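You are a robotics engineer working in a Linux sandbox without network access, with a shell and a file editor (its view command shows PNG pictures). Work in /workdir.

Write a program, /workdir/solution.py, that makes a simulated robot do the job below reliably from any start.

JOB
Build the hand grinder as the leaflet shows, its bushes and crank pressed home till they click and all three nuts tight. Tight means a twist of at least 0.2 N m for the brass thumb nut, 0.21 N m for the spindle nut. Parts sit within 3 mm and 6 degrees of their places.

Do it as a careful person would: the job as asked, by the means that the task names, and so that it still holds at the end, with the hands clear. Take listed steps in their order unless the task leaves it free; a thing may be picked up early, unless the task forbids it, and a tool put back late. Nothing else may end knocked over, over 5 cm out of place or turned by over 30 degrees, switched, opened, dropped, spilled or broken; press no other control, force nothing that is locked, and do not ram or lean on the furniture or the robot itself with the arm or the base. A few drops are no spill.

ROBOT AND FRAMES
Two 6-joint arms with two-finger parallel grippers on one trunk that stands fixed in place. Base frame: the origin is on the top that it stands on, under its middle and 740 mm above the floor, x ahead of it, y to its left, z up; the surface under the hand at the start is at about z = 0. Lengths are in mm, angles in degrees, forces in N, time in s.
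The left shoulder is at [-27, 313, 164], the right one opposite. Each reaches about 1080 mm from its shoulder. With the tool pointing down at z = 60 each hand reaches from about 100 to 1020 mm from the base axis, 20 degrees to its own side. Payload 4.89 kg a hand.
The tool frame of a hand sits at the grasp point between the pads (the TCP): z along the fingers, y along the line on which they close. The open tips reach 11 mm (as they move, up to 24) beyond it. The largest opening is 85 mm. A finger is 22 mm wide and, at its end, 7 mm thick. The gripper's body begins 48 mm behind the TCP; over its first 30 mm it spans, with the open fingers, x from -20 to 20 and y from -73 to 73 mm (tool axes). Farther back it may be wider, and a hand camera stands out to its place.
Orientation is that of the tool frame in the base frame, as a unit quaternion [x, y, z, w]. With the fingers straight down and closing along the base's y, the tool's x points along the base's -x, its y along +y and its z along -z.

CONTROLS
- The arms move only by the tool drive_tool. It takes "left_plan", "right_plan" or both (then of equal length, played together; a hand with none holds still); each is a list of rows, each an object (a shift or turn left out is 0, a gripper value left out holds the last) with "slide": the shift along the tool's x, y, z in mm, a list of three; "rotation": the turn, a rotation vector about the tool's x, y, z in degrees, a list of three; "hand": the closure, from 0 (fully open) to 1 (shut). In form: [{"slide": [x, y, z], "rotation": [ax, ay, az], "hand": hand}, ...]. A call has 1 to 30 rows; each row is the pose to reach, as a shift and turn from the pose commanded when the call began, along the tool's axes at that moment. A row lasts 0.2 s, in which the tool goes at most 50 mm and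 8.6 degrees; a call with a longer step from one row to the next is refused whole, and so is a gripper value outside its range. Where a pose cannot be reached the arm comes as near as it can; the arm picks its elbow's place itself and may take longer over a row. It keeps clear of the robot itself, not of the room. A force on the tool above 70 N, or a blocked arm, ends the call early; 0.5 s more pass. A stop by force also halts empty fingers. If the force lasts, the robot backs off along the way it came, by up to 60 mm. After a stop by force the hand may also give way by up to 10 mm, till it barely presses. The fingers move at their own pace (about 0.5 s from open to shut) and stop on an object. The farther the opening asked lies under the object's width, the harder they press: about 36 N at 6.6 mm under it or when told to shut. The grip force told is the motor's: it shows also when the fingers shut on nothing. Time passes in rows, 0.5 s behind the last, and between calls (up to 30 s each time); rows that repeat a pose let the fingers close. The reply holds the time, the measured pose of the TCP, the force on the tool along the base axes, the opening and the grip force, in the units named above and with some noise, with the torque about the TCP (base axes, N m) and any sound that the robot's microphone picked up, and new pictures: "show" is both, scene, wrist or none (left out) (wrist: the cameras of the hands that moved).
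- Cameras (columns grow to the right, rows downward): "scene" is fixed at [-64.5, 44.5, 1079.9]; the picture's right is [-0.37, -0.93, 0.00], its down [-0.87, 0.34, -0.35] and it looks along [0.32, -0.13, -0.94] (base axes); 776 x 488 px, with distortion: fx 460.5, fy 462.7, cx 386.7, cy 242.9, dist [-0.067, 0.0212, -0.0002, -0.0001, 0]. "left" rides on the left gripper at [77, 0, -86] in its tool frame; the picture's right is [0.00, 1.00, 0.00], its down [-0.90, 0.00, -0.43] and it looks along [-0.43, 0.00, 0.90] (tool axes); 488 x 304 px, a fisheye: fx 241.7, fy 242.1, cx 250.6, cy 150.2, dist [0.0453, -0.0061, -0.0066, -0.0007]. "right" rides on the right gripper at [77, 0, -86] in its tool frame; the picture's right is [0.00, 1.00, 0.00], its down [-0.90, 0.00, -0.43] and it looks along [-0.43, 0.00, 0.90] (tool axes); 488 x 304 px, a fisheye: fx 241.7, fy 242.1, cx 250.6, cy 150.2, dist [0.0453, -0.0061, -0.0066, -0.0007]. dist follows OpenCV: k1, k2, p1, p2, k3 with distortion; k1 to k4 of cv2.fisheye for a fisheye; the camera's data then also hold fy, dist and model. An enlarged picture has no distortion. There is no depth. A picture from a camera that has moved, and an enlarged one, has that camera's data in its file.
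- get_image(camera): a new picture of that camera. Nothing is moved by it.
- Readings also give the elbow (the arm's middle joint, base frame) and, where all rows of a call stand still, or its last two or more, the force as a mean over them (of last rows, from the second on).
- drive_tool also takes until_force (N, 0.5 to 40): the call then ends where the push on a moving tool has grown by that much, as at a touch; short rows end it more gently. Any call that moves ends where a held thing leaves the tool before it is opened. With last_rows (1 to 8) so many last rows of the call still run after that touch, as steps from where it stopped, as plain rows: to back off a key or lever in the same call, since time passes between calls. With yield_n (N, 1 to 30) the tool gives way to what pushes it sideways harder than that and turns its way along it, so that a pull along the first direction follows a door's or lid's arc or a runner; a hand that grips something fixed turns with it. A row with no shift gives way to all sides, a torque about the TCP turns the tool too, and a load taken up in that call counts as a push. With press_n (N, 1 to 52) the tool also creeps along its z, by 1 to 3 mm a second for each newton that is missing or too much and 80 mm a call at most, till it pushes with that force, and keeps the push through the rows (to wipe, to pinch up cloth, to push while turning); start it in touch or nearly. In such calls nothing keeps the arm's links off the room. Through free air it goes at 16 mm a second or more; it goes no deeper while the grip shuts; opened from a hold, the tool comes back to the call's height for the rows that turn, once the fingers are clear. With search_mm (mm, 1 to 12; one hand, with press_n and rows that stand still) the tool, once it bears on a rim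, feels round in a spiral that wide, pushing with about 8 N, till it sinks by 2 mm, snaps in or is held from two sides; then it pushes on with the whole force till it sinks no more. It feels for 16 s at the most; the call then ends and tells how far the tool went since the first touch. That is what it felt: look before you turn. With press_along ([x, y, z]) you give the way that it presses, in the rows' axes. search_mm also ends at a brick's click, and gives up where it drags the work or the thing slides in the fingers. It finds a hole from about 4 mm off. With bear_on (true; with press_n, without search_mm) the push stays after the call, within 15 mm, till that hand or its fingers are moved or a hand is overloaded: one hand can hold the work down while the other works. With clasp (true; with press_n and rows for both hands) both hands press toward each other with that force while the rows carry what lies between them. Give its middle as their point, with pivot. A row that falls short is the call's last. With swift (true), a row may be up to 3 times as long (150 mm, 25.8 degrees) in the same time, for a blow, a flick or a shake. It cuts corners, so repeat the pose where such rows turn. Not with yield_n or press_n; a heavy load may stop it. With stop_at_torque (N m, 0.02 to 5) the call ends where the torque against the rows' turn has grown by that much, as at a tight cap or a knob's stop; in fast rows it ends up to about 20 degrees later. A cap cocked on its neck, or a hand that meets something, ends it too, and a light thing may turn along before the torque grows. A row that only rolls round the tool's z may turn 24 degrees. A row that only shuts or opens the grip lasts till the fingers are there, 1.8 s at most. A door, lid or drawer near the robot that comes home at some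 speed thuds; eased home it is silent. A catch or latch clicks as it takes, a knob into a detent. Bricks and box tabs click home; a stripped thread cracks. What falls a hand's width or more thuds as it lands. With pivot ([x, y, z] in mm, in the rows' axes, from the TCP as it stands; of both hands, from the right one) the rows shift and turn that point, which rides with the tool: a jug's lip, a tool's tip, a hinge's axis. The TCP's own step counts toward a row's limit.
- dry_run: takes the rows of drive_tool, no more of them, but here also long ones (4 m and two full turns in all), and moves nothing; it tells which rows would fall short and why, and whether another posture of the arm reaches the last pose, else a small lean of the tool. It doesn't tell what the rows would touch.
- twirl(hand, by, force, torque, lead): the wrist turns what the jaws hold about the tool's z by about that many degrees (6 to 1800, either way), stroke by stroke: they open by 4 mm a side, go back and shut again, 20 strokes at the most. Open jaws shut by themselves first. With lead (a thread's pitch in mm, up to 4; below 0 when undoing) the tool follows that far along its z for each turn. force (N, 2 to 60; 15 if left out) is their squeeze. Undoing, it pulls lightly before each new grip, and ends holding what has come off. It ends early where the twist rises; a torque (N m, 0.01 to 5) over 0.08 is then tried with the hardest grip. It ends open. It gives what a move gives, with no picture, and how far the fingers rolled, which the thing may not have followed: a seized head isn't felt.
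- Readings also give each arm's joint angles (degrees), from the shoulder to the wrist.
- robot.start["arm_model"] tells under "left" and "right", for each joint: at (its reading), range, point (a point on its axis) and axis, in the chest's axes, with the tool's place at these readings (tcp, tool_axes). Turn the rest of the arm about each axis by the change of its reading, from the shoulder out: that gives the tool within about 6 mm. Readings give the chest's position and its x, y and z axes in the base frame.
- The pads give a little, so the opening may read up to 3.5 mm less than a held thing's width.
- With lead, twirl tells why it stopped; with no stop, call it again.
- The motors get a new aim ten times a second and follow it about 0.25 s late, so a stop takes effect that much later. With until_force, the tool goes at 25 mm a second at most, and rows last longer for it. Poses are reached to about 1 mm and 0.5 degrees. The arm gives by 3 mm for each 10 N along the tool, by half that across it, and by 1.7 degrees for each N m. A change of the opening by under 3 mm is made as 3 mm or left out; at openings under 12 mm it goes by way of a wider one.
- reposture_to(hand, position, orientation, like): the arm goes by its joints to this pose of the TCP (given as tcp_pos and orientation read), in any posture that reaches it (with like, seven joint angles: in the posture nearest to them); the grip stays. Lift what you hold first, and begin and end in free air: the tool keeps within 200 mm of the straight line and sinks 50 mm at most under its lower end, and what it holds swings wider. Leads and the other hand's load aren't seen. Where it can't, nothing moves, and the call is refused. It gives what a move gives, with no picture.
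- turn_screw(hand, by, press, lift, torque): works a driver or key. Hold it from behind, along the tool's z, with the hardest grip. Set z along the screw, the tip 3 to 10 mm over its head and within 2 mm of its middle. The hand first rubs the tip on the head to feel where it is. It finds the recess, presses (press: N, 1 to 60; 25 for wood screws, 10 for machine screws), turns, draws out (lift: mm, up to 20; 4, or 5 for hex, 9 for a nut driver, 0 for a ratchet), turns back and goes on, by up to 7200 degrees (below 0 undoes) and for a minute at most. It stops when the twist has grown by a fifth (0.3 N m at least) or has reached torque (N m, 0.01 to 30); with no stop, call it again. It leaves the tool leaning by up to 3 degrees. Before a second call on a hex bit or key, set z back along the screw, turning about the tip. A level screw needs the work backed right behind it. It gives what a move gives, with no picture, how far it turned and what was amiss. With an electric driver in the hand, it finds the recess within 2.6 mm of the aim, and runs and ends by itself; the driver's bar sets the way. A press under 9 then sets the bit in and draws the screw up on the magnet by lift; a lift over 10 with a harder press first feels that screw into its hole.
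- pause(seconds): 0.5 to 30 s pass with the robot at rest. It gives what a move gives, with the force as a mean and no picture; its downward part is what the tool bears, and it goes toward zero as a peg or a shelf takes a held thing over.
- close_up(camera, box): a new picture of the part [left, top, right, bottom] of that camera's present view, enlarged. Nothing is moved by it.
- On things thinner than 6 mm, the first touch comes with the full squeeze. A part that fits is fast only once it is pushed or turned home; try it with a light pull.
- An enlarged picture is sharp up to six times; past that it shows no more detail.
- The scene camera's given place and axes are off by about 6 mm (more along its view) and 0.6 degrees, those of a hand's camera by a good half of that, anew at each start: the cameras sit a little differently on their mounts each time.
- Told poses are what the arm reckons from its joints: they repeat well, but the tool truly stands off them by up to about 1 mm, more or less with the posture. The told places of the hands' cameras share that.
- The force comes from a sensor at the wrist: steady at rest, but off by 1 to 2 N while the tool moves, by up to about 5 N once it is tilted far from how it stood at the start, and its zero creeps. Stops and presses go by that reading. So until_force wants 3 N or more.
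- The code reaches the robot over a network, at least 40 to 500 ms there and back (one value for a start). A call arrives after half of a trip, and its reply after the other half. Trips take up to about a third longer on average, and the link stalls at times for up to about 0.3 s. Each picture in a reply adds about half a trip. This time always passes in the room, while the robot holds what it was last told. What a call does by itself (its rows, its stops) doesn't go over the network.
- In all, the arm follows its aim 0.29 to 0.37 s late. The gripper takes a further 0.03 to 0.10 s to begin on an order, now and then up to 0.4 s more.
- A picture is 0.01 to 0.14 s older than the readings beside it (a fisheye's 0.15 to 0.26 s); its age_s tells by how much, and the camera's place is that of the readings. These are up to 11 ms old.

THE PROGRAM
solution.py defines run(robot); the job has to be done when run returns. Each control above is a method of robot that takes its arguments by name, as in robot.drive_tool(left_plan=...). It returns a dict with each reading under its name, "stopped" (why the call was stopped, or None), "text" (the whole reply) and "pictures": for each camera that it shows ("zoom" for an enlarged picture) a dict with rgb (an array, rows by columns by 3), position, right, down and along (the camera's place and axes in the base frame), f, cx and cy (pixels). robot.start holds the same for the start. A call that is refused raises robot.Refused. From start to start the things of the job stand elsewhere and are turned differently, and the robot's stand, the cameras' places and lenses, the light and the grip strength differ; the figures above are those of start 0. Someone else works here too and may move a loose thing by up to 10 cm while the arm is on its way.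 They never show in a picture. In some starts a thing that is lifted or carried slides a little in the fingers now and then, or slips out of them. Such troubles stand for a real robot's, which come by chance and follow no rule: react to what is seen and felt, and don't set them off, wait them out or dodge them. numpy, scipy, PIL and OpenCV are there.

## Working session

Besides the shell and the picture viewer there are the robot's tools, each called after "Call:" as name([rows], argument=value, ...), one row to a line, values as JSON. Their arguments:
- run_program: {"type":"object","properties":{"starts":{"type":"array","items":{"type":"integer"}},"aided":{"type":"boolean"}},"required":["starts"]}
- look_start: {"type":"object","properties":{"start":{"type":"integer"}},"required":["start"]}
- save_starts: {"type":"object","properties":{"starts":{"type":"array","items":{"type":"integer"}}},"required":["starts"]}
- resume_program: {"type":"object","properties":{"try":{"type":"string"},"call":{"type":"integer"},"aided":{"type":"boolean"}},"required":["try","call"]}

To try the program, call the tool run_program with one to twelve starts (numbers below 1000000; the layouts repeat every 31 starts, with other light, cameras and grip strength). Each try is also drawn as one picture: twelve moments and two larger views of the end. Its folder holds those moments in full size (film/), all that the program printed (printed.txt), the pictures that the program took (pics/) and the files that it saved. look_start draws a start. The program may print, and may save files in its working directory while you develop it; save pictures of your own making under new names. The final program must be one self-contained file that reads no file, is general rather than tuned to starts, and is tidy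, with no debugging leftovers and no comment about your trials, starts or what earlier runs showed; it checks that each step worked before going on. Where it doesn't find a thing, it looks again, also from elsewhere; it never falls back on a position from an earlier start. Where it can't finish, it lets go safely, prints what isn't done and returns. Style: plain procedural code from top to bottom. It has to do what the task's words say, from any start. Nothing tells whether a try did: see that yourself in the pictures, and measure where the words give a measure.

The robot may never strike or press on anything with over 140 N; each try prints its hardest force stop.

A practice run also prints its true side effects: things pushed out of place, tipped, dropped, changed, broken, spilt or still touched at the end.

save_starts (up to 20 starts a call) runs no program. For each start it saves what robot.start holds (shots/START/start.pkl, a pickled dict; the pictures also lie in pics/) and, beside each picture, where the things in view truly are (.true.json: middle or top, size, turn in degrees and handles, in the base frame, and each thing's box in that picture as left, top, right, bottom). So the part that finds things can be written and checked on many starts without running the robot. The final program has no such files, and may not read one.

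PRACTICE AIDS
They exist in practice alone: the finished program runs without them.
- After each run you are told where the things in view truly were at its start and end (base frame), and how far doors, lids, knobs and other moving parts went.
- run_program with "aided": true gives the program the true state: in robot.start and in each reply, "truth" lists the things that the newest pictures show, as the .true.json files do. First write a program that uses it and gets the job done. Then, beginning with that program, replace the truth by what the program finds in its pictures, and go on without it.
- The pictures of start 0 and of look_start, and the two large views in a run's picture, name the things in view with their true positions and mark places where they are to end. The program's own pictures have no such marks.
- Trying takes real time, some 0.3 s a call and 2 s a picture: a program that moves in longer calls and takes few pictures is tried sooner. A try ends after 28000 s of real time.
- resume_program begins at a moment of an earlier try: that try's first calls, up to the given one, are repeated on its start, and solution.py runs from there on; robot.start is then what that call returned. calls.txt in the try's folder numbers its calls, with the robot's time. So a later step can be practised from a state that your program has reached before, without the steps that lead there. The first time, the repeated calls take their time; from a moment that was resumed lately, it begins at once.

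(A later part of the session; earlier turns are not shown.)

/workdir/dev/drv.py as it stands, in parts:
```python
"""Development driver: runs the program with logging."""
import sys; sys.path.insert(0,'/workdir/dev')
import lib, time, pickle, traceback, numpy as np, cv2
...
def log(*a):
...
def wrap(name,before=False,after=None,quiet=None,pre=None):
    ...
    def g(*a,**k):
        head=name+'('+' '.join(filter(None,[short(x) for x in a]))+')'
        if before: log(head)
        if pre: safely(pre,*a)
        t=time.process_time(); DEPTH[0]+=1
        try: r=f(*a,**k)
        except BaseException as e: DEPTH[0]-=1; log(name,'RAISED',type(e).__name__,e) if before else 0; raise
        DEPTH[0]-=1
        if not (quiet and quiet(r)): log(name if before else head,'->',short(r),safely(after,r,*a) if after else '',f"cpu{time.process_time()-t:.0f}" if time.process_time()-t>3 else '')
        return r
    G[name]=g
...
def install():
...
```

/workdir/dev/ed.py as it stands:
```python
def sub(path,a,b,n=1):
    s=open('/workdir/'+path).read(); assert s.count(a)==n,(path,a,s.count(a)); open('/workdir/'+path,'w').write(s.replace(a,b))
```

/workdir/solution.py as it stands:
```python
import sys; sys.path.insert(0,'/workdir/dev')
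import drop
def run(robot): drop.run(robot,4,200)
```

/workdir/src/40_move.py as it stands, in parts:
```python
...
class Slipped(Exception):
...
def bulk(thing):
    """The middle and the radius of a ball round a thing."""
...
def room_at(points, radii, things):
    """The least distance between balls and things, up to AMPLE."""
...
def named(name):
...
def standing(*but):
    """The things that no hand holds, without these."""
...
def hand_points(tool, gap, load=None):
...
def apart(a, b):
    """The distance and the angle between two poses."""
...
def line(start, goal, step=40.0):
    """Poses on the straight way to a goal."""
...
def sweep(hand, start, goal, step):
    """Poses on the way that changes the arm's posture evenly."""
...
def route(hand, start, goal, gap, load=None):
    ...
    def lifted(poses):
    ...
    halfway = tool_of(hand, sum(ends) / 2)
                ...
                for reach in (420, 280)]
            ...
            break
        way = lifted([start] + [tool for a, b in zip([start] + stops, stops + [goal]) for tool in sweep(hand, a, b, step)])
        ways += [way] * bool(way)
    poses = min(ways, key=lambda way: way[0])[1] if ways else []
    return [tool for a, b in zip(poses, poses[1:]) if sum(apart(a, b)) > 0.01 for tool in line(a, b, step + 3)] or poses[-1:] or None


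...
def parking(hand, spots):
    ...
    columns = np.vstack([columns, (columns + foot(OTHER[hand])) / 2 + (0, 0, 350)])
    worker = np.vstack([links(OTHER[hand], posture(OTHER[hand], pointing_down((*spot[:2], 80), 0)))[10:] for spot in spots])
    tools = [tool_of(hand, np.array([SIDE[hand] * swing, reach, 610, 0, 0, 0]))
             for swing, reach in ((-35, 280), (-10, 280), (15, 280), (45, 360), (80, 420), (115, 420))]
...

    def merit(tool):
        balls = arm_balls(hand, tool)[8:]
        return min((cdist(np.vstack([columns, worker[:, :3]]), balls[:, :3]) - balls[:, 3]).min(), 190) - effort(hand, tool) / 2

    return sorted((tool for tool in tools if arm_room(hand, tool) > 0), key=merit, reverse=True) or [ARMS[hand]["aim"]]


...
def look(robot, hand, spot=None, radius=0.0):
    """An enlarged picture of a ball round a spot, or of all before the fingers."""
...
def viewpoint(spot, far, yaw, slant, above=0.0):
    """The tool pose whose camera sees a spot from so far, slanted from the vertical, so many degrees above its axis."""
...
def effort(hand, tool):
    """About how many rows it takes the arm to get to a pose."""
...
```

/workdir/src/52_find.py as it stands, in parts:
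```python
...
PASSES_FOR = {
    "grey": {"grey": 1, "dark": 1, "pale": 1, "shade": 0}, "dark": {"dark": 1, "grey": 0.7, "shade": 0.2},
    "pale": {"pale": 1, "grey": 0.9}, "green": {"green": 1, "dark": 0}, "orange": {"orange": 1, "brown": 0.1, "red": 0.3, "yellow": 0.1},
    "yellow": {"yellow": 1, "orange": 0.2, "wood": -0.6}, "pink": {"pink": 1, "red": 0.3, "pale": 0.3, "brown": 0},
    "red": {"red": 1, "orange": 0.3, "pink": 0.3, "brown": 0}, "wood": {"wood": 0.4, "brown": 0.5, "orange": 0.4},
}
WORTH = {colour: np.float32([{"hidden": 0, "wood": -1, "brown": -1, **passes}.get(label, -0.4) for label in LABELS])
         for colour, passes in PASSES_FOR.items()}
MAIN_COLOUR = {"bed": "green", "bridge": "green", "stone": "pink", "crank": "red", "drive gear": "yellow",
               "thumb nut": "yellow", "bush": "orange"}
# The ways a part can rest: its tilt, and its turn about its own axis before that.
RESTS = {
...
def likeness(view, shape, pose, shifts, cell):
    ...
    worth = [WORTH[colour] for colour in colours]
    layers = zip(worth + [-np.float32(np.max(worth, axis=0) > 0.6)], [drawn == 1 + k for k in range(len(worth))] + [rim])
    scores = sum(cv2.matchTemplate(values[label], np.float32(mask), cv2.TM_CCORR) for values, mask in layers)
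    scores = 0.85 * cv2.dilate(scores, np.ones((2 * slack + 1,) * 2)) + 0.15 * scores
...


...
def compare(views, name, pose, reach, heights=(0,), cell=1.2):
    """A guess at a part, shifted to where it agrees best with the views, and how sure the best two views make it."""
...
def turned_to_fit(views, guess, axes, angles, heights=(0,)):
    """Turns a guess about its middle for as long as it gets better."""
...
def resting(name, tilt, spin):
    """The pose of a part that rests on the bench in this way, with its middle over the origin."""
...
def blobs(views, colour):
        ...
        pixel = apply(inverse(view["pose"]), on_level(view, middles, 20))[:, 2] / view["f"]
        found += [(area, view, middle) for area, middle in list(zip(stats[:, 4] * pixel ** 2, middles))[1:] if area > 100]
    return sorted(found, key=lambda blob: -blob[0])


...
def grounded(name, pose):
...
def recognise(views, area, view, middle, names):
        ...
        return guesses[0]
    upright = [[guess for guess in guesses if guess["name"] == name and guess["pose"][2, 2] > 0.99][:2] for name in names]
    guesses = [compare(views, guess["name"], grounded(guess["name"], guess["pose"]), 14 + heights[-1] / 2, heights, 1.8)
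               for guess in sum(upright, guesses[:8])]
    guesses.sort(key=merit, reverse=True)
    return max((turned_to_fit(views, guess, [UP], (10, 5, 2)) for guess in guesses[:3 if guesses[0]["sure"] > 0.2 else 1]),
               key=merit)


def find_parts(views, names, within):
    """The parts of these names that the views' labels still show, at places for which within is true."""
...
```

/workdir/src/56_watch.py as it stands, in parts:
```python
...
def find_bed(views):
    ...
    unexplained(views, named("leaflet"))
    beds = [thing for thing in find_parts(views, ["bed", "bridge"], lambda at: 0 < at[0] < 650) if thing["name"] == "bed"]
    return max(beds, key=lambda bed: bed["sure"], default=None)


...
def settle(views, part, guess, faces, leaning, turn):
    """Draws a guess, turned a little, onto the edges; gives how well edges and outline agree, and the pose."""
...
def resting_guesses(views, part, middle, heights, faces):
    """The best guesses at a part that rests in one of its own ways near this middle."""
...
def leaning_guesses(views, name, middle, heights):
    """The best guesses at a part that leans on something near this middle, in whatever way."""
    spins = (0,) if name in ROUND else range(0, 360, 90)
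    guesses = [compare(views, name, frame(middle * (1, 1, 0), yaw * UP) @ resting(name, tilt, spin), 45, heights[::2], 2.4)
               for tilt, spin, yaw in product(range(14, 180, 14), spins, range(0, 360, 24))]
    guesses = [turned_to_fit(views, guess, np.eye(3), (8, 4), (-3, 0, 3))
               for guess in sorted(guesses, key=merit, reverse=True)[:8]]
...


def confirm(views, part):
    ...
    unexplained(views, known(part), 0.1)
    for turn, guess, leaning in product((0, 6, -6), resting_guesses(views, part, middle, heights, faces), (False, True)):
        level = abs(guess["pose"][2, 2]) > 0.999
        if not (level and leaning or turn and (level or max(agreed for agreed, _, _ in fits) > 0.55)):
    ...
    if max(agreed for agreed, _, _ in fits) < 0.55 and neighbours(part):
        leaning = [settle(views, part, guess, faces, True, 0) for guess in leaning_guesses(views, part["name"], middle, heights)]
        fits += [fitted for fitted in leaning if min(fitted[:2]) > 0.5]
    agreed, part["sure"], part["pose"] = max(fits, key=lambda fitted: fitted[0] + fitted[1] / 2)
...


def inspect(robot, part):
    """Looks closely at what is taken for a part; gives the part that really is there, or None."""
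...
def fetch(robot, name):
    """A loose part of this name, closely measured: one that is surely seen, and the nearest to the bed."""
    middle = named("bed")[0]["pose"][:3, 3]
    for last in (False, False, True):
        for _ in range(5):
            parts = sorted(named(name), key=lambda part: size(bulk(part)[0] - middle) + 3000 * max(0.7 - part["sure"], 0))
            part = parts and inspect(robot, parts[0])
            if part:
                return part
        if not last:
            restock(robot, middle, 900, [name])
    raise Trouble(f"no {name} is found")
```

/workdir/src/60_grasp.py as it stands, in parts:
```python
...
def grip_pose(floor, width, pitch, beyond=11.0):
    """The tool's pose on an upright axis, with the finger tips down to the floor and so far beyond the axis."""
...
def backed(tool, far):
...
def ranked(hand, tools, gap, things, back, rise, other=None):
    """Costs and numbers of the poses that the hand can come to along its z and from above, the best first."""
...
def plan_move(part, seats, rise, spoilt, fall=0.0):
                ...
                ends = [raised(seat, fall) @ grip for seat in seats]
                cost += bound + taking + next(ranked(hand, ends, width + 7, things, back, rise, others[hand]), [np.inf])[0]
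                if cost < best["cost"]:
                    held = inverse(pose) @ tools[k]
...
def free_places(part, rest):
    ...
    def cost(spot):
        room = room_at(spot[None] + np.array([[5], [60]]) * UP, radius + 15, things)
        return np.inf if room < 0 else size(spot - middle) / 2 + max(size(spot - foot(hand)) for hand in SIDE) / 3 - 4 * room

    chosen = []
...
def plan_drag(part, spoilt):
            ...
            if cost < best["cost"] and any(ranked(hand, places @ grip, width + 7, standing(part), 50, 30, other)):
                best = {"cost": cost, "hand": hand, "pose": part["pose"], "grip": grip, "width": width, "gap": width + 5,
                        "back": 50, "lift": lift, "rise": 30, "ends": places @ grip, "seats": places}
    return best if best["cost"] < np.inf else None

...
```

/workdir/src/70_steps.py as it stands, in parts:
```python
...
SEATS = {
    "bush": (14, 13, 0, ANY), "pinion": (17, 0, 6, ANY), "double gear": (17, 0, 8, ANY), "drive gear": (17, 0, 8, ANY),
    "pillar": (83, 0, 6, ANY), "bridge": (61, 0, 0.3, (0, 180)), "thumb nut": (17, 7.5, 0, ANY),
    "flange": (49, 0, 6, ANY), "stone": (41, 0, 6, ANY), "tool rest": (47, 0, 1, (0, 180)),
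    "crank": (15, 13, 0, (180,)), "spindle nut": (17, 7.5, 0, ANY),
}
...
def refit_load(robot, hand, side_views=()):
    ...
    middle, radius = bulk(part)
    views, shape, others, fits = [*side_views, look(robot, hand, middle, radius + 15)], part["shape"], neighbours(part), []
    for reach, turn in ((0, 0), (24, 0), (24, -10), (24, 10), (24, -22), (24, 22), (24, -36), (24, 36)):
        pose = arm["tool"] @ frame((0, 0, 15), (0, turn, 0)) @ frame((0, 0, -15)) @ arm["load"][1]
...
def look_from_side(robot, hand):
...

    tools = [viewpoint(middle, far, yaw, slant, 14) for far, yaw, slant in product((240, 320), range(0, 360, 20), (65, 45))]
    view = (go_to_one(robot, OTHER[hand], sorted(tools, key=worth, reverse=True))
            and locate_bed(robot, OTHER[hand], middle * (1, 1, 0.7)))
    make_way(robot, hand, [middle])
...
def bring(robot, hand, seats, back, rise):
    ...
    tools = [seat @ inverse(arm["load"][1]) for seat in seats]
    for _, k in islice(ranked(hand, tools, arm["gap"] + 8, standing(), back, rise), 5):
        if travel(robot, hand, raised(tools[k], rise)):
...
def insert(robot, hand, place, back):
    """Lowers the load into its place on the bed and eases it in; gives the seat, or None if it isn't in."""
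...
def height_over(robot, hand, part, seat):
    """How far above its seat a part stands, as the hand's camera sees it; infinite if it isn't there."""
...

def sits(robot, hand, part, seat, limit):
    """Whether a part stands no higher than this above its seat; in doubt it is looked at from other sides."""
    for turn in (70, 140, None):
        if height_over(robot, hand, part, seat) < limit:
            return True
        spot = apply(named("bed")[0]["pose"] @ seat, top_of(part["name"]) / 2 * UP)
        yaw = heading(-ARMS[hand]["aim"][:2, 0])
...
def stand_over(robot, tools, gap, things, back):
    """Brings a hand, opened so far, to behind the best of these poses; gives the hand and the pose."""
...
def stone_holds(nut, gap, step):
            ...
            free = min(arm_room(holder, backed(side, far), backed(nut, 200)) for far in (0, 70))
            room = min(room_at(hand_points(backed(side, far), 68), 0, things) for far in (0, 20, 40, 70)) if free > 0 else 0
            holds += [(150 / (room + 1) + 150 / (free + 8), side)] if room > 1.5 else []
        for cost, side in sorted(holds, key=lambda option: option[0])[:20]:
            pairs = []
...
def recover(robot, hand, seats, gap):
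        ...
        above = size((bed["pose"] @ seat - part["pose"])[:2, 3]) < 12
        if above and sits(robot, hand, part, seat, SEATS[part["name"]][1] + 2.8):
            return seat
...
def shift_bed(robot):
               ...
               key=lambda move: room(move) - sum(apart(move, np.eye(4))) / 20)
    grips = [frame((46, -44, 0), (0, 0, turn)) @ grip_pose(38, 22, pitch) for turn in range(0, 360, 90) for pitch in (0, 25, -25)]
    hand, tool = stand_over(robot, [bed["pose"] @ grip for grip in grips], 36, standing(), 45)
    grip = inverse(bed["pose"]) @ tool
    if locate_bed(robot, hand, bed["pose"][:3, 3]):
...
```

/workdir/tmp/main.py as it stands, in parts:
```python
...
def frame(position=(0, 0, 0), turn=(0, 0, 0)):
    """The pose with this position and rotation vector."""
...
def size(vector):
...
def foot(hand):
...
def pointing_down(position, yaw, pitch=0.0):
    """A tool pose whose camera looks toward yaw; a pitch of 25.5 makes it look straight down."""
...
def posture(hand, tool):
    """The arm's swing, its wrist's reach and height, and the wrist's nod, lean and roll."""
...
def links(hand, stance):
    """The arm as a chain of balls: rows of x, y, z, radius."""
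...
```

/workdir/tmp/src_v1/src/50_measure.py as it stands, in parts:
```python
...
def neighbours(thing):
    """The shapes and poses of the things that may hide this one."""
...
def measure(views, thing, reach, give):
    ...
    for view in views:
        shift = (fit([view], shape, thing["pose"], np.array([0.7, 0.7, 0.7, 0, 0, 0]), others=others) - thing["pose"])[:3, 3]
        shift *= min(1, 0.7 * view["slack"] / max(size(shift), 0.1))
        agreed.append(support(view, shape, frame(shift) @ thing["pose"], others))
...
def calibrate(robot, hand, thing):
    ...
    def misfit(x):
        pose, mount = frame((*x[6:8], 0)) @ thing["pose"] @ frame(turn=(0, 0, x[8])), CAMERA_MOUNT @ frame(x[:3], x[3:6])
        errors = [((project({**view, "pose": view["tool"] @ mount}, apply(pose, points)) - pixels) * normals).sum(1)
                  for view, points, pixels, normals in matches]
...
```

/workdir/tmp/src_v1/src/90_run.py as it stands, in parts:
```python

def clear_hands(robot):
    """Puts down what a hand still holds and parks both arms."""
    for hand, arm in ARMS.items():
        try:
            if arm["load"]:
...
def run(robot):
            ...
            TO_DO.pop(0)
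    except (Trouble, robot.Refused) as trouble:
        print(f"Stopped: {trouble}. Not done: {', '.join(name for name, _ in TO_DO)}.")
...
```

```bash
cd /workdir; cp -r src tmp/src_before_tidy; cat > tmp/e48.py <<'EOF'
import sys; sys.path.insert(0,'/workdir/dev')
from ed import sub
M,ME,F,W,G,S,R='src/40_move.py','src/50_measure.py','src/52_find.py','src/56_watch.py','src/60_grasp.py','src/70_steps.py','src/90_run.py'
sub(M,'''        way = lifted([start] + [tool for a, b in zip([start] + stops, stops + [goal]) for tool in sweep(hand, a, b, step)])
''','''        legs = zip([start] + stops, stops + [goal])
        way = lifted([start] + [tool for a, b in legs for tool in sweep(hand, a, b, step)])
''')
sub(M,'''    poses = min(ways, key=lambda way: way[0])[1] if ways else []
    return [tool for a, b in zip(poses, poses[1:]) if sum(apart(a, b)) > 0.01 for tool in line(a, b, step + 3)] or poses[-1:] or None
''','''    if not ways:
        return None
    poses = min(ways, key=lambda way: way[0])[1]
    legs = [(a, b) for a, b in zip(poses, poses[1:]) if sum(apart(a, b)) > 0.01]
    return [tool for a, b in legs for tool in line(a, b, step + 3)] or [goal]
''')
sub(M,'''    worker = np.vstack([links(OTHER[hand], posture(OTHER[hand], pointing_down((*spot[:2], 80), 0)))[10:] for spot in spots])
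''','''    stances = [posture(OTHER[hand], pointing_down((*spot[:2], 80), 0)) for spot in spots]
    needed = np.vstack([columns] + [links(OTHER[hand], stance)[10:, :3] for stance in stances])
''')
sub(M,'''        return min((cdist(np.vstack([columns, worker[:, :3]]), balls[:, :3]) - balls[:, 3]).min(), 190) - effort(hand, tool) / 2
''','''        return min((cdist(needed, balls[:, :3]) - balls[:, 3]).min(), 190) - effort(hand, tool) / 2
''')
sub(ME,'''        shift = (fit([view], shape, thing["pose"], np.array([0.7, 0.7, 0.7, 0, 0, 0]), others=others) - thing["pose"])[:3, 3]
''','''        alone = fit([view], shape, thing["pose"], np.array([0.7, 0.7, 0.7, 0, 0, 0]), others=others)
        shift = (alone - thing["pose"])[:3, 3]
''')
sub(ME,'''        pose, mount = frame((*x[6:8], 0)) @ thing["pose"] @ frame(turn=(0, 0, x[8])), CAMERA_MOUNT @ frame(x[:3], x[3:6])
''','''        mount = CAMERA_MOUNT @ frame(x[:3], x[3:6])
        pose = frame((*x[6:8], 0)) @ thing["pose"] @ frame(turn=(0, 0, x[8]))
''')
sub(F,'''    "grey": {"grey": 1, "dark": 1, "pale": 1, "shade": 0}, "dark": {"dark": 1, "grey": 0.7, "shade": 0.2},
    "pale": {"pale": 1, "grey": 0.9}, "green": {"green": 1, "dark": 0}, "orange": {"orange": 1, "brown": 0.1, "red": 0.3, "yellow": 0.1},
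    "yellow": {"yellow": 1, "orange": 0.2, "wood": -0.6}, "pink": {"pink": 1, "red": 0.3, "pale": 0.3, "brown": 0},
    "red": {"red": 1, "orange": 0.3, "pink": 0.3, "brown": 0}, "wood": {"wood": 0.4, "brown": 0.5, "orange": 0.4},
''','''    "grey": {"grey": 1, "dark": 1, "pale": 1, "shade": 0},
    "dark": {"dark": 1, "grey": 0.7, "shade": 0.2},
    "pale": {"pale": 1, "grey": 0.9},
    "green": {"green": 1, "dark": 0},
    "orange": {"orange": 1, "brown": 0.1, "red": 0.3, "yellow": 0.1},
    "yellow": {"yellow": 1, "orange": 0.2, "wood": -0.6},
    "pink": {"pink": 1, "red": 0.3, "pale": 0.3, "brown": 0},
    "red": {"red": 1, "orange": 0.3, "pink": 0.3, "brown": 0},
    "wood": {"wood": 0.4, "brown": 0.5, "orange": 0.4},
''')
sub(F,'''    layers = zip(worth + [-np.float32(np.max(worth, axis=0) > 0.6)], [drawn == 1 + k for k in range(len(worth))] + [rim])
''','''    layers = [(values, drawn == 1 + k) for k, values in enumerate(worth)]
    layers.append((-np.float32(np.max(worth, axis=0) > 0.6), rim))
''')
sub(F,'''        found += [(area, view, middle) for area, middle in list(zip(stats[:, 4] * pixel ** 2, middles))[1:] if area > 100]
''','''        areas = stats[:, cv2.CC_STAT_AREA] * pixel ** 2
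        found += [(area, view, middle) for area, middle in zip(areas[1:], middles[1:]) if area > 100]
''')
sub(F,'''    upright = [[guess for guess in guesses if guess["name"] == name and guess["pose"][2, 2] > 0.99][:2] for name in names]
    guesses = [compare(views, guess["name"], grounded(guess["name"], guess["pose"]), 14 + heights[-1] / 2, heights, 1.8)
               for guess in sum(upright, guesses[:8])]
    guesses.sort(key=merit, reverse=True)
    return max((turned_to_fit(views, guess, [UP], (10, 5, 2)) for guess in guesses[:3 if guesses[0]["sure"] > 0.2 else 1]),
               key=merit)
''','''    likely = guesses[:8]
    for name in names:
        likely += [guess for guess in guesses if guess["name"] == name and guess["pose"][2, 2] > 0.99][:2]
    guesses = [compare(views, guess["name"], grounded(guess["name"], guess["pose"]), 14 + heights[-1] / 2, heights, 1.8)
               for guess in likely]
    guesses.sort(key=merit, reverse=True)
    best = guesses[:3 if guesses[0]["sure"] > 0.2 else 1]
    return max((turned_to_fit(views, guess, [UP], (10, 5, 2)) for guess in best), key=merit)
''')
sub(W,'''    beds = [thing for thing in find_parts(views, ["bed", "bridge"], lambda at: 0 < at[0] < 650) if thing["name"] == "bed"]
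    return max(beds, key=lambda bed: bed["sure"], default=None)
''','''    green = find_parts(views, ["bed", "bridge"], lambda at: 0 < at[0] < 650)
    return max((thing for thing in green if thing["name"] == "bed"), key=lambda bed: bed["sure"], default=None)
''')
sub(W,'''    guesses = [compare(views, name, frame(middle * (1, 1, 0), yaw * UP) @ resting(name, tilt, spin), 45, heights[::2], 2.4)
               for tilt, spin, yaw in product(range(14, 180, 14), spins, range(0, 360, 24))]
''','''    poses = [frame(middle * (1, 1, 0), yaw * UP) @ resting(name, tilt, spin)
             for tilt, spin, yaw in product(range(14, 180, 14), spins, range(0, 360, 24))]
    guesses = [compare(views, name, pose, 45, heights[::2], 2.4) for pose in poses]
''')
sub(W,'''    for turn, guess, leaning in product((0, 6, -6), resting_guesses(views, part, middle, heights, faces), (False, True)):
''','''    guesses = resting_guesses(views, part, middle, heights, faces)
    for turn, guess, leaning in product((0, 6, -6), guesses, (False, True)):
''')
sub(W,'''        leaning = [settle(views, part, guess, faces, True, 0) for guess in leaning_guesses(views, part["name"], middle, heights)]
''','''        guesses = leaning_guesses(views, part["name"], middle, heights)
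        leaning = [settle(views, part, guess, faces, True, 0) for guess in guesses]
''')
sub(W,'''    middle = named("bed")[0]["pose"][:3, 3]
    for last in (False, False, True):
        for _ in range(5):
            parts = sorted(named(name), key=lambda part: size(bulk(part)[0] - middle) + 3000 * max(0.7 - part["sure"], 0))
            part = parts and inspect(robot, parts[0])
''','''    middle = named("bed")[0]["pose"][:3, 3]

    def cost(part):
        return size(bulk(part)[0] - middle) + 3000 * max(0.7 - part["sure"], 0)

    for last in (False, False, True):
        for _ in range(5):
            part = named(name) and inspect(robot, min(named(name), key=cost))
''')
sub(G,'''                cost += bound + taking + next(ranked(hand, ends, width + 7, things, back, rise, others[hand]), [np.inf])[0]
''','''                placing = next(ranked(hand, ends, width + 7, things, back, rise, others[hand]), [np.inf])[0]
                cost += bound + taking + placing
''')
sub(G,'''        return np.inf if room < 0 else size(spot - middle) / 2 + max(size(spot - foot(hand)) for hand in SIDE) / 3 - 4 * room
''','''        far = size(spot - middle) / 2 + max(size(spot - foot(hand)) for hand in SIDE) / 3
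        return np.inf if room < 0 else far - 4 * room
''')
sub(G,'''                best = {"cost": cost, "hand": hand, "pose": part["pose"], "grip": grip, "width": width, "gap": width + 5,
                        "back": 50, "lift": lift, "rise": 30, "ends": places @ grip, "seats": places}
''','''                best = {"cost": cost, "hand": hand, "pose": part["pose"], "grip": grip, "width": width,
                        "gap": width + 5, "back": 50, "lift": lift, "rise": 30, "ends": places @ grip, "seats": places}
''')
sub(S,'''    views, shape, others, fits = [*side_views, look(robot, hand, middle, radius + 15)], part["shape"], neighbours(part), []
''','''    views = [*side_views, look(robot, hand, middle, radius + 15)]
    shape, others, fits = part["shape"], neighbours(part), []
''')
sub(S,'''    tools = [viewpoint(middle, far, yaw, slant, 14) for far, yaw, slant in product((240, 320), range(0, 360, 20), (65, 45))]
''','''    tools = [viewpoint(middle, far, yaw, slant, 14)
             for far, yaw, slant in product((240, 320), range(0, 360, 20), (65, 45))]
''')
sub(S,'''            room = min(room_at(hand_points(backed(side, far), 68), 0, things) for far in (0, 20, 40, 70)) if free > 0 else 0
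            holds += [(150 / (room + 1) + 150 / (free + 8), side)] if room > 1.5 else []
''','''            if free > 0:
                room = min(room_at(hand_points(backed(side, far), 68), 0, things) for far in (0, 20, 40, 70))
                holds += [(150 / (room + 1) + 150 / (free + 8), side)] if room > 1.5 else []
''')
sub(R,'''    grips = [frame((46, -44, 0), (0, 0, turn)) @ grip_pose(38, 22, pitch) for turn in range(0, 360, 90) for pitch in (0, 25, -25)]
    hand, tool = stand_over(robot, [bed["pose"] @ grip for grip in grips], 36, standing(), 45)
''','''    tools = [bed["pose"] @ frame((46, -44, 0), (0, 0, turn)) @ grip_pose(38, 22, pitch)
             for turn, pitch in product(range(0, 360, 90), (0, 25, -25))]
    hand, tool = stand_over(robot, tools, 36, standing(), 45)
''') if 'grips = [frame((46' in open('/workdir/'+R).read() else sub(S,'''    grips = [frame((46, -44, 0), (0, 0, turn)) @ grip_pose(38, 22, pitch) for turn in range(0, 360, 90) for pitch in (0, 25, -25)]
    hand, tool = stand_over(robot, [bed["pose"] @ grip for grip in grips], 36, standing(), 45)
''','''    tools = [bed["pose"] @ frame((46, -44, 0), (0, 0, turn)) @ grip_pose(38, 22, pitch)
             for turn, pitch in product(range(0, 360, 90), (0, 25, -25))]
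    hand, tool = stand_over(robot, tools, 36, standing(), 45)
''')
# behaviour
sub(S,'''def sits(robot, hand, part, seat, limit):
    """Whether a part stands no higher than this above its seat; in doubt it is looked at from other sides."""
    for turn in (70, 140, None):
        if height_over(robot, hand, part, seat) < limit:
            return True
''','''def sits(robot, hand, part, seat, limit, views=1):
    """Whether so many views, from up to three sides, show a part no higher than the limit above its seat."""
    for turn in (70, 140, None):
        views -= height_over(robot, hand, part, seat) < limit
        if not views:
            return True
''')
sub(S,'sits(robot, hand, part, seat, SEATS[part["name"]][1] + 2.8):','sits(robot, hand, part, seat, SEATS[part["name"]][1] + 2.8, views=2):')
sub(S,'ranked(hand, tools, arm["gap"] + 8, standing(), back, rise), 5)','ranked(hand, tools, arm["gap"] + 6, standing(), back, rise), 5)')
sub(R,'''    clear_hands(robot)''','''    try:
        clear_hands(robot)
    except robot.Refused as refusal:
        print(f"The hands aren't clear: {refusal}")''')
EOF
python tmp/e48.py; awk 'length>120 {print FILENAME":"FNR": "$0}' src/*.py; cat src/*.py > tmp/all.py; python -m py_compile tmp/all.py; python - <<'EOF'
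import re
s=open('/workdir/tmp/all.py').read()
L=s.split('\n')
for i,l in enumerate(L):
    if l.startswith('# ----'):
        k=0
        while L[i-1-k]=='': k+=1
        print(i+1,k,repr(L[i-1-k][:40]),l[60:])
print(len(L), re.findall(r'\n{4,}',s), s[-80:].encode())
EOF
```

```text
17 1 'from scipy.spatial.transform import Rota' -------- poses
62 2 '    return frame((0, 0, height)) @ pose' -------- shapes
200 2 '    return covered' -------- the hand and the arm
301 2 '    return np.vstack([np.c_[np.linspace(' -------- fitting shapes to pictures
456 3 '    return pose' -------- keeping clear
561 2 '               room_at(balls[4:, :3], np' -------- moving
754 2 '            return' -------- looking
814 1 '        arm["aim"] = arm["tool"]' -------- measuring
904 2 '    return True' -------- telling things by colour and outline
1187 2 '    return found' -------- the bench and what else stands on it
1283 2 '    return boxes' -------- keeping track of the bench
1601 2 '    raise Trouble(f"no {name} is found")' -------- planning grips
1799 2 '    return plan_drag(part, spoilt)' -------- the steps of the leaflet
2290 2 '    raise Trouble(f"the {name} doesn\'t g' -------- making room for the shoulders
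2379 ['\n\n\n\n'] b't robot.Refused as refusal:\n        print(f"The hands aren\'t clear: {refusal}")\n'
```

```bash
cd /workdir; python - <<'EOF'
import glob
fs=sorted(glob.glob('src/*.py'))
for k,f in enumerate(fs):
    s=open(f).read().strip('\n')+'\n'
    open(f,'w').write(('\n\n' if k else '')+s)
import sys; sys.path.insert(0,'dev')
from ed import sub
sub('src/90_run.py','except (Trouble, robot.Refused) as trouble:','except Exception as trouble:')
EOF
cat src/*.py > tmp/all.py; python -m py_compile tmp/all.py; grep -c '' tmp/all.py; cat dev/drop.py; sed -n 1,80p dev/lg.py
```

```text
2378
"""Practice only: lets go of the load on the last stretch of the way to its seat."""
import sys; sys.path.insert(0,'/workdir/dev')
import drv, lib, numpy as np
def run(robot, every=4, far=110):
    G=lib.__dict__; seed=int(abs(robot.start['left_tcp_pos'][0])*10+abs(robot.start['right_tcp_pos'][1])*10+robot.start['pictures']['left']['rgb'][::7,::7].sum())
    rng=np.random.default_rng(seed); first=rng.integers(every); todo={k for k in range(17) if k%every==first}; inside=[False]
    ins,tr=G['insert'],G['travel']
    def insert(*a):
        inside[0]=True
        try: return ins(*a)
        finally: inside[0]=False
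    def travel(robot,hand,goal):
        arm=lib.ARMS[hand]; step=17-len(lib.TO_DO)
        if inside[0] and arm['load'] and step in todo:
            poses=lib.route(hand,arm['aim'],goal,arm['gap'],arm['load'])
            if poses and lib.reachable(robot,hand,poses):
                todo.discard(step); d=rng.uniform(5,far)
                cut=next(k for k,p in enumerate(poses) if lib.size((p-goal)[:2,3])<=d)
                if cut>20: lib.follow(robot,hand,poses[:cut-10]); poses=poses[cut-10:]; cut=10
                rows=lib.rows_to(hand,poses[:cut+1]); rows+=[dict(rows[-1])]
                for r in rows[max(cut-1,0):]: r['hand']=float(np.clip(1-(arm['gap']+9)/85.4,0,1))
                lib.drive(robot,hand,rows); drv.log('FORCED',round(d)); print('forced',end=' ')
                raise lib.Slipped
        return tr(robot,hand,goal)
    G['insert'],G['travel']=insert,travel
    drv.run(robot)
"""One line per step, and the unusual lines of a log."""
import sys,re
for r in sys.argv[1:]:
    print('==',r); cur=''
    for l in open(f'/workdir/runs/{r}/log.txt'):
        l=l.rstrip(); m=re.match(r'\[(\d+) (\d+)s\]\s*(.*)',l)
        if not m: print(l[:160]); continue
        n,t,b=m.groups(); f=re.search(r'!(\d+) travels',b); ex=f'!{f[1]} ' if f else ''
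        if b.startswith('mount('):
            if cur: print(cur)
            cur=f"#{n} {t}s {b[6:b.index('[')]}: "
        elif b.startswith('measure'): cur+=re.search(r'-> 0?(\S+)',b)[1]+' '
        elif b.startswith('confirm'):
            x=re.search(r'-> (\w+) ([a-z ]+)\((\S+) t(\S+) y\S+\)s(\S+)',b); cur+=f"C{x[1][0]}{x[5][1:]}"+(f"/t{x[4]}" if float(x[4])>1 else '')+' '
            if x[1]=='False': cur+=f"<{x[2]} {x[3]} #{n}> "
        elif b.startswith(('plan_move','plan_relay')):
            x=re.search(r'-> plan\[(\w)\w+ (c\d+) w(\S+) b\d+ pitch(\d+)',b); cur+=(f"{x[1].upper()}{x[2]}"+(f"p{x[4]}" if x[4]!='0' else '') if x else 'NOPLAN')+('(relay) ' if 'relay' in b[:12] else ' ')
        elif b.startswith('take('): cur+='' if '-> True' in b else f'TAKEFAIL#{n} '
        elif b.startswith('refit_load'):
            x=re.search(r'-> (\w+) moved \[(.*?)\] turned \[(.*?)\]',b); mv=max(abs(float(v)) for v in x[2].split()); tn=max(abs(float(v)) for v in x[3].split())
            cur+=f"{'rf' if x[1]=='True' else 'REFITFAIL'}{mv:.0f}/{tn:.0f} "
        elif b.startswith('look_from_side'): cur+='SIDE ' if '1views' in b else 'NOSIDE '
        elif b.startswith('sink'): cur+='s'+re.search(r'-> (\S+)',b)[1][:-1]+' '
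        elif b.startswith('height_over'): cur+='h'+re.search(r'-> (\S+)',b)[1]+' '
        elif b.startswith('drive_tool'):
            if 'heard' in b: cur+=re.search(r"heard: ([^']*)",b)[1]+' '
            elif 'leant' in b: cur+=f'LEANT#{n} '
            elif 'stop_at_torque' in b or 'stroke' in b: cur+='W'+re.search(r'T=\[.*?, .*?, (.*?)\]',b)[1]+' '
            elif 'press_n' in b: cur+='w '
            elif 'stopped' in b and 'until_force' not in b: cur+=f"STOP#{n}({b[b.rindex('['):][:90]}) "
        elif b.startswith('twirl_down'): pass
        elif b.startswith('twirl'): cur+='T'+('!' if 'torque asked' in b else '')+(' CRACK' if 'crack' in b else '')+' '
        elif b.startswith(('DROP','REFUSED','recover ->','seek_bed(','set_down(','restock(','bring(','can_carry(','survey ->','shift_bed(','clear_shoulders(','look_at_feet ->')) or 'RAISED' in b or b.startswith(('insert -> None','press_home -> False','tighten -> False','hold_stone(','wrench(','sits(')):
            cur+=f"[#{n} {'survey' if b.startswith('survey') else b[:10]+b[b.index('->'):][:8] if b.startswith(('hold_stone','wrench')) else b[:110]}] "
        elif b.startswith('calibrate') and 'False' in b: cur+='CALFAIL '
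        elif b.startswith('DRY'): cur+='dry '
        cur+=ex
    print(cur)
```

```bash
cd /workdir; python - <<'EOF'
import sys; sys.path.insert(0,'dev')
from ed import sub
sub('dev/drv.py',"except BaseException as e: DEPTH[0]-=1; log(name,'RAISED',type(e).__name__,e) if before else 0; raise",
"""except BaseException as e:
            DEPTH[0]-=1; log(name,'RAISED',type(e).__name__,e) if before else 0
            if not isinstance(e,(lib.Trouble,lib.Slipped)) and not hasattr(e,'logged'): e.logged=1; log(traceback.format_exc()); print(traceback.format_exc()[-900:])
            raise""")
EOF
cat > dev/bedshift.py <<'EOF'
"""Practice only: on some starts the believed place of the bed is shifted before the first insertion."""
import sys; sys.path.insert(0,'/workdir/dev')
import drv, lib, numpy as np
def run(robot, share=0.35):
    G=lib.__dict__; rng=np.random.default_rng(int(robot.start['pictures']['left']['rgb'][::7,::7].sum()))
    todo=[rng.random()<share]; ins=G['insert']
    def insert(*a):
        if todo[0]:
            todo[0]=False; bed=lib.named('bed')[0]; t=rng.uniform(0,6.28); d=rng.uniform(55,95)*np.array([np.cos(t),np.sin(t),0])
            bed['pose']=lib.frame(d)@bed['pose']; drv.log('BEDSHIFT',np.round(d)); print('bed belief shifted',np.round(d))
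        return ins(*a)
    G['insert']=insert
    drv.run(robot)
EOF
printf "import sys; sys.path.insert(0,'/workdir/dev')\nimport bedshift\ndef run(robot): bedshift.run(robot)\n" > solution.py; OMP_NUM_THREADS=1 python -c "
import sys; sys.path.insert(0,'dev'); import os; os.chdir('tmp'); import bedshift; print('ok')"
```

```text
Traceback (most recent call last):
  File "<string>", line 2, in <module>
    import sys; sys.path.insert(0,'dev'); import os; os.chdir('tmp'); import bedshift; print('ok')
                                                                      ^^^^^^^^^^^^^^^
ModuleNotFoundError: No module named 'bedshift'
```

```bash
cd /workdir/tmp; OMP_NUM_THREADS=1 python -c "
import sys; sys.path.insert(0,'/workdir/dev'); import bedshift, drv; drv.install(); print('ok')"
```

```text
ok
```

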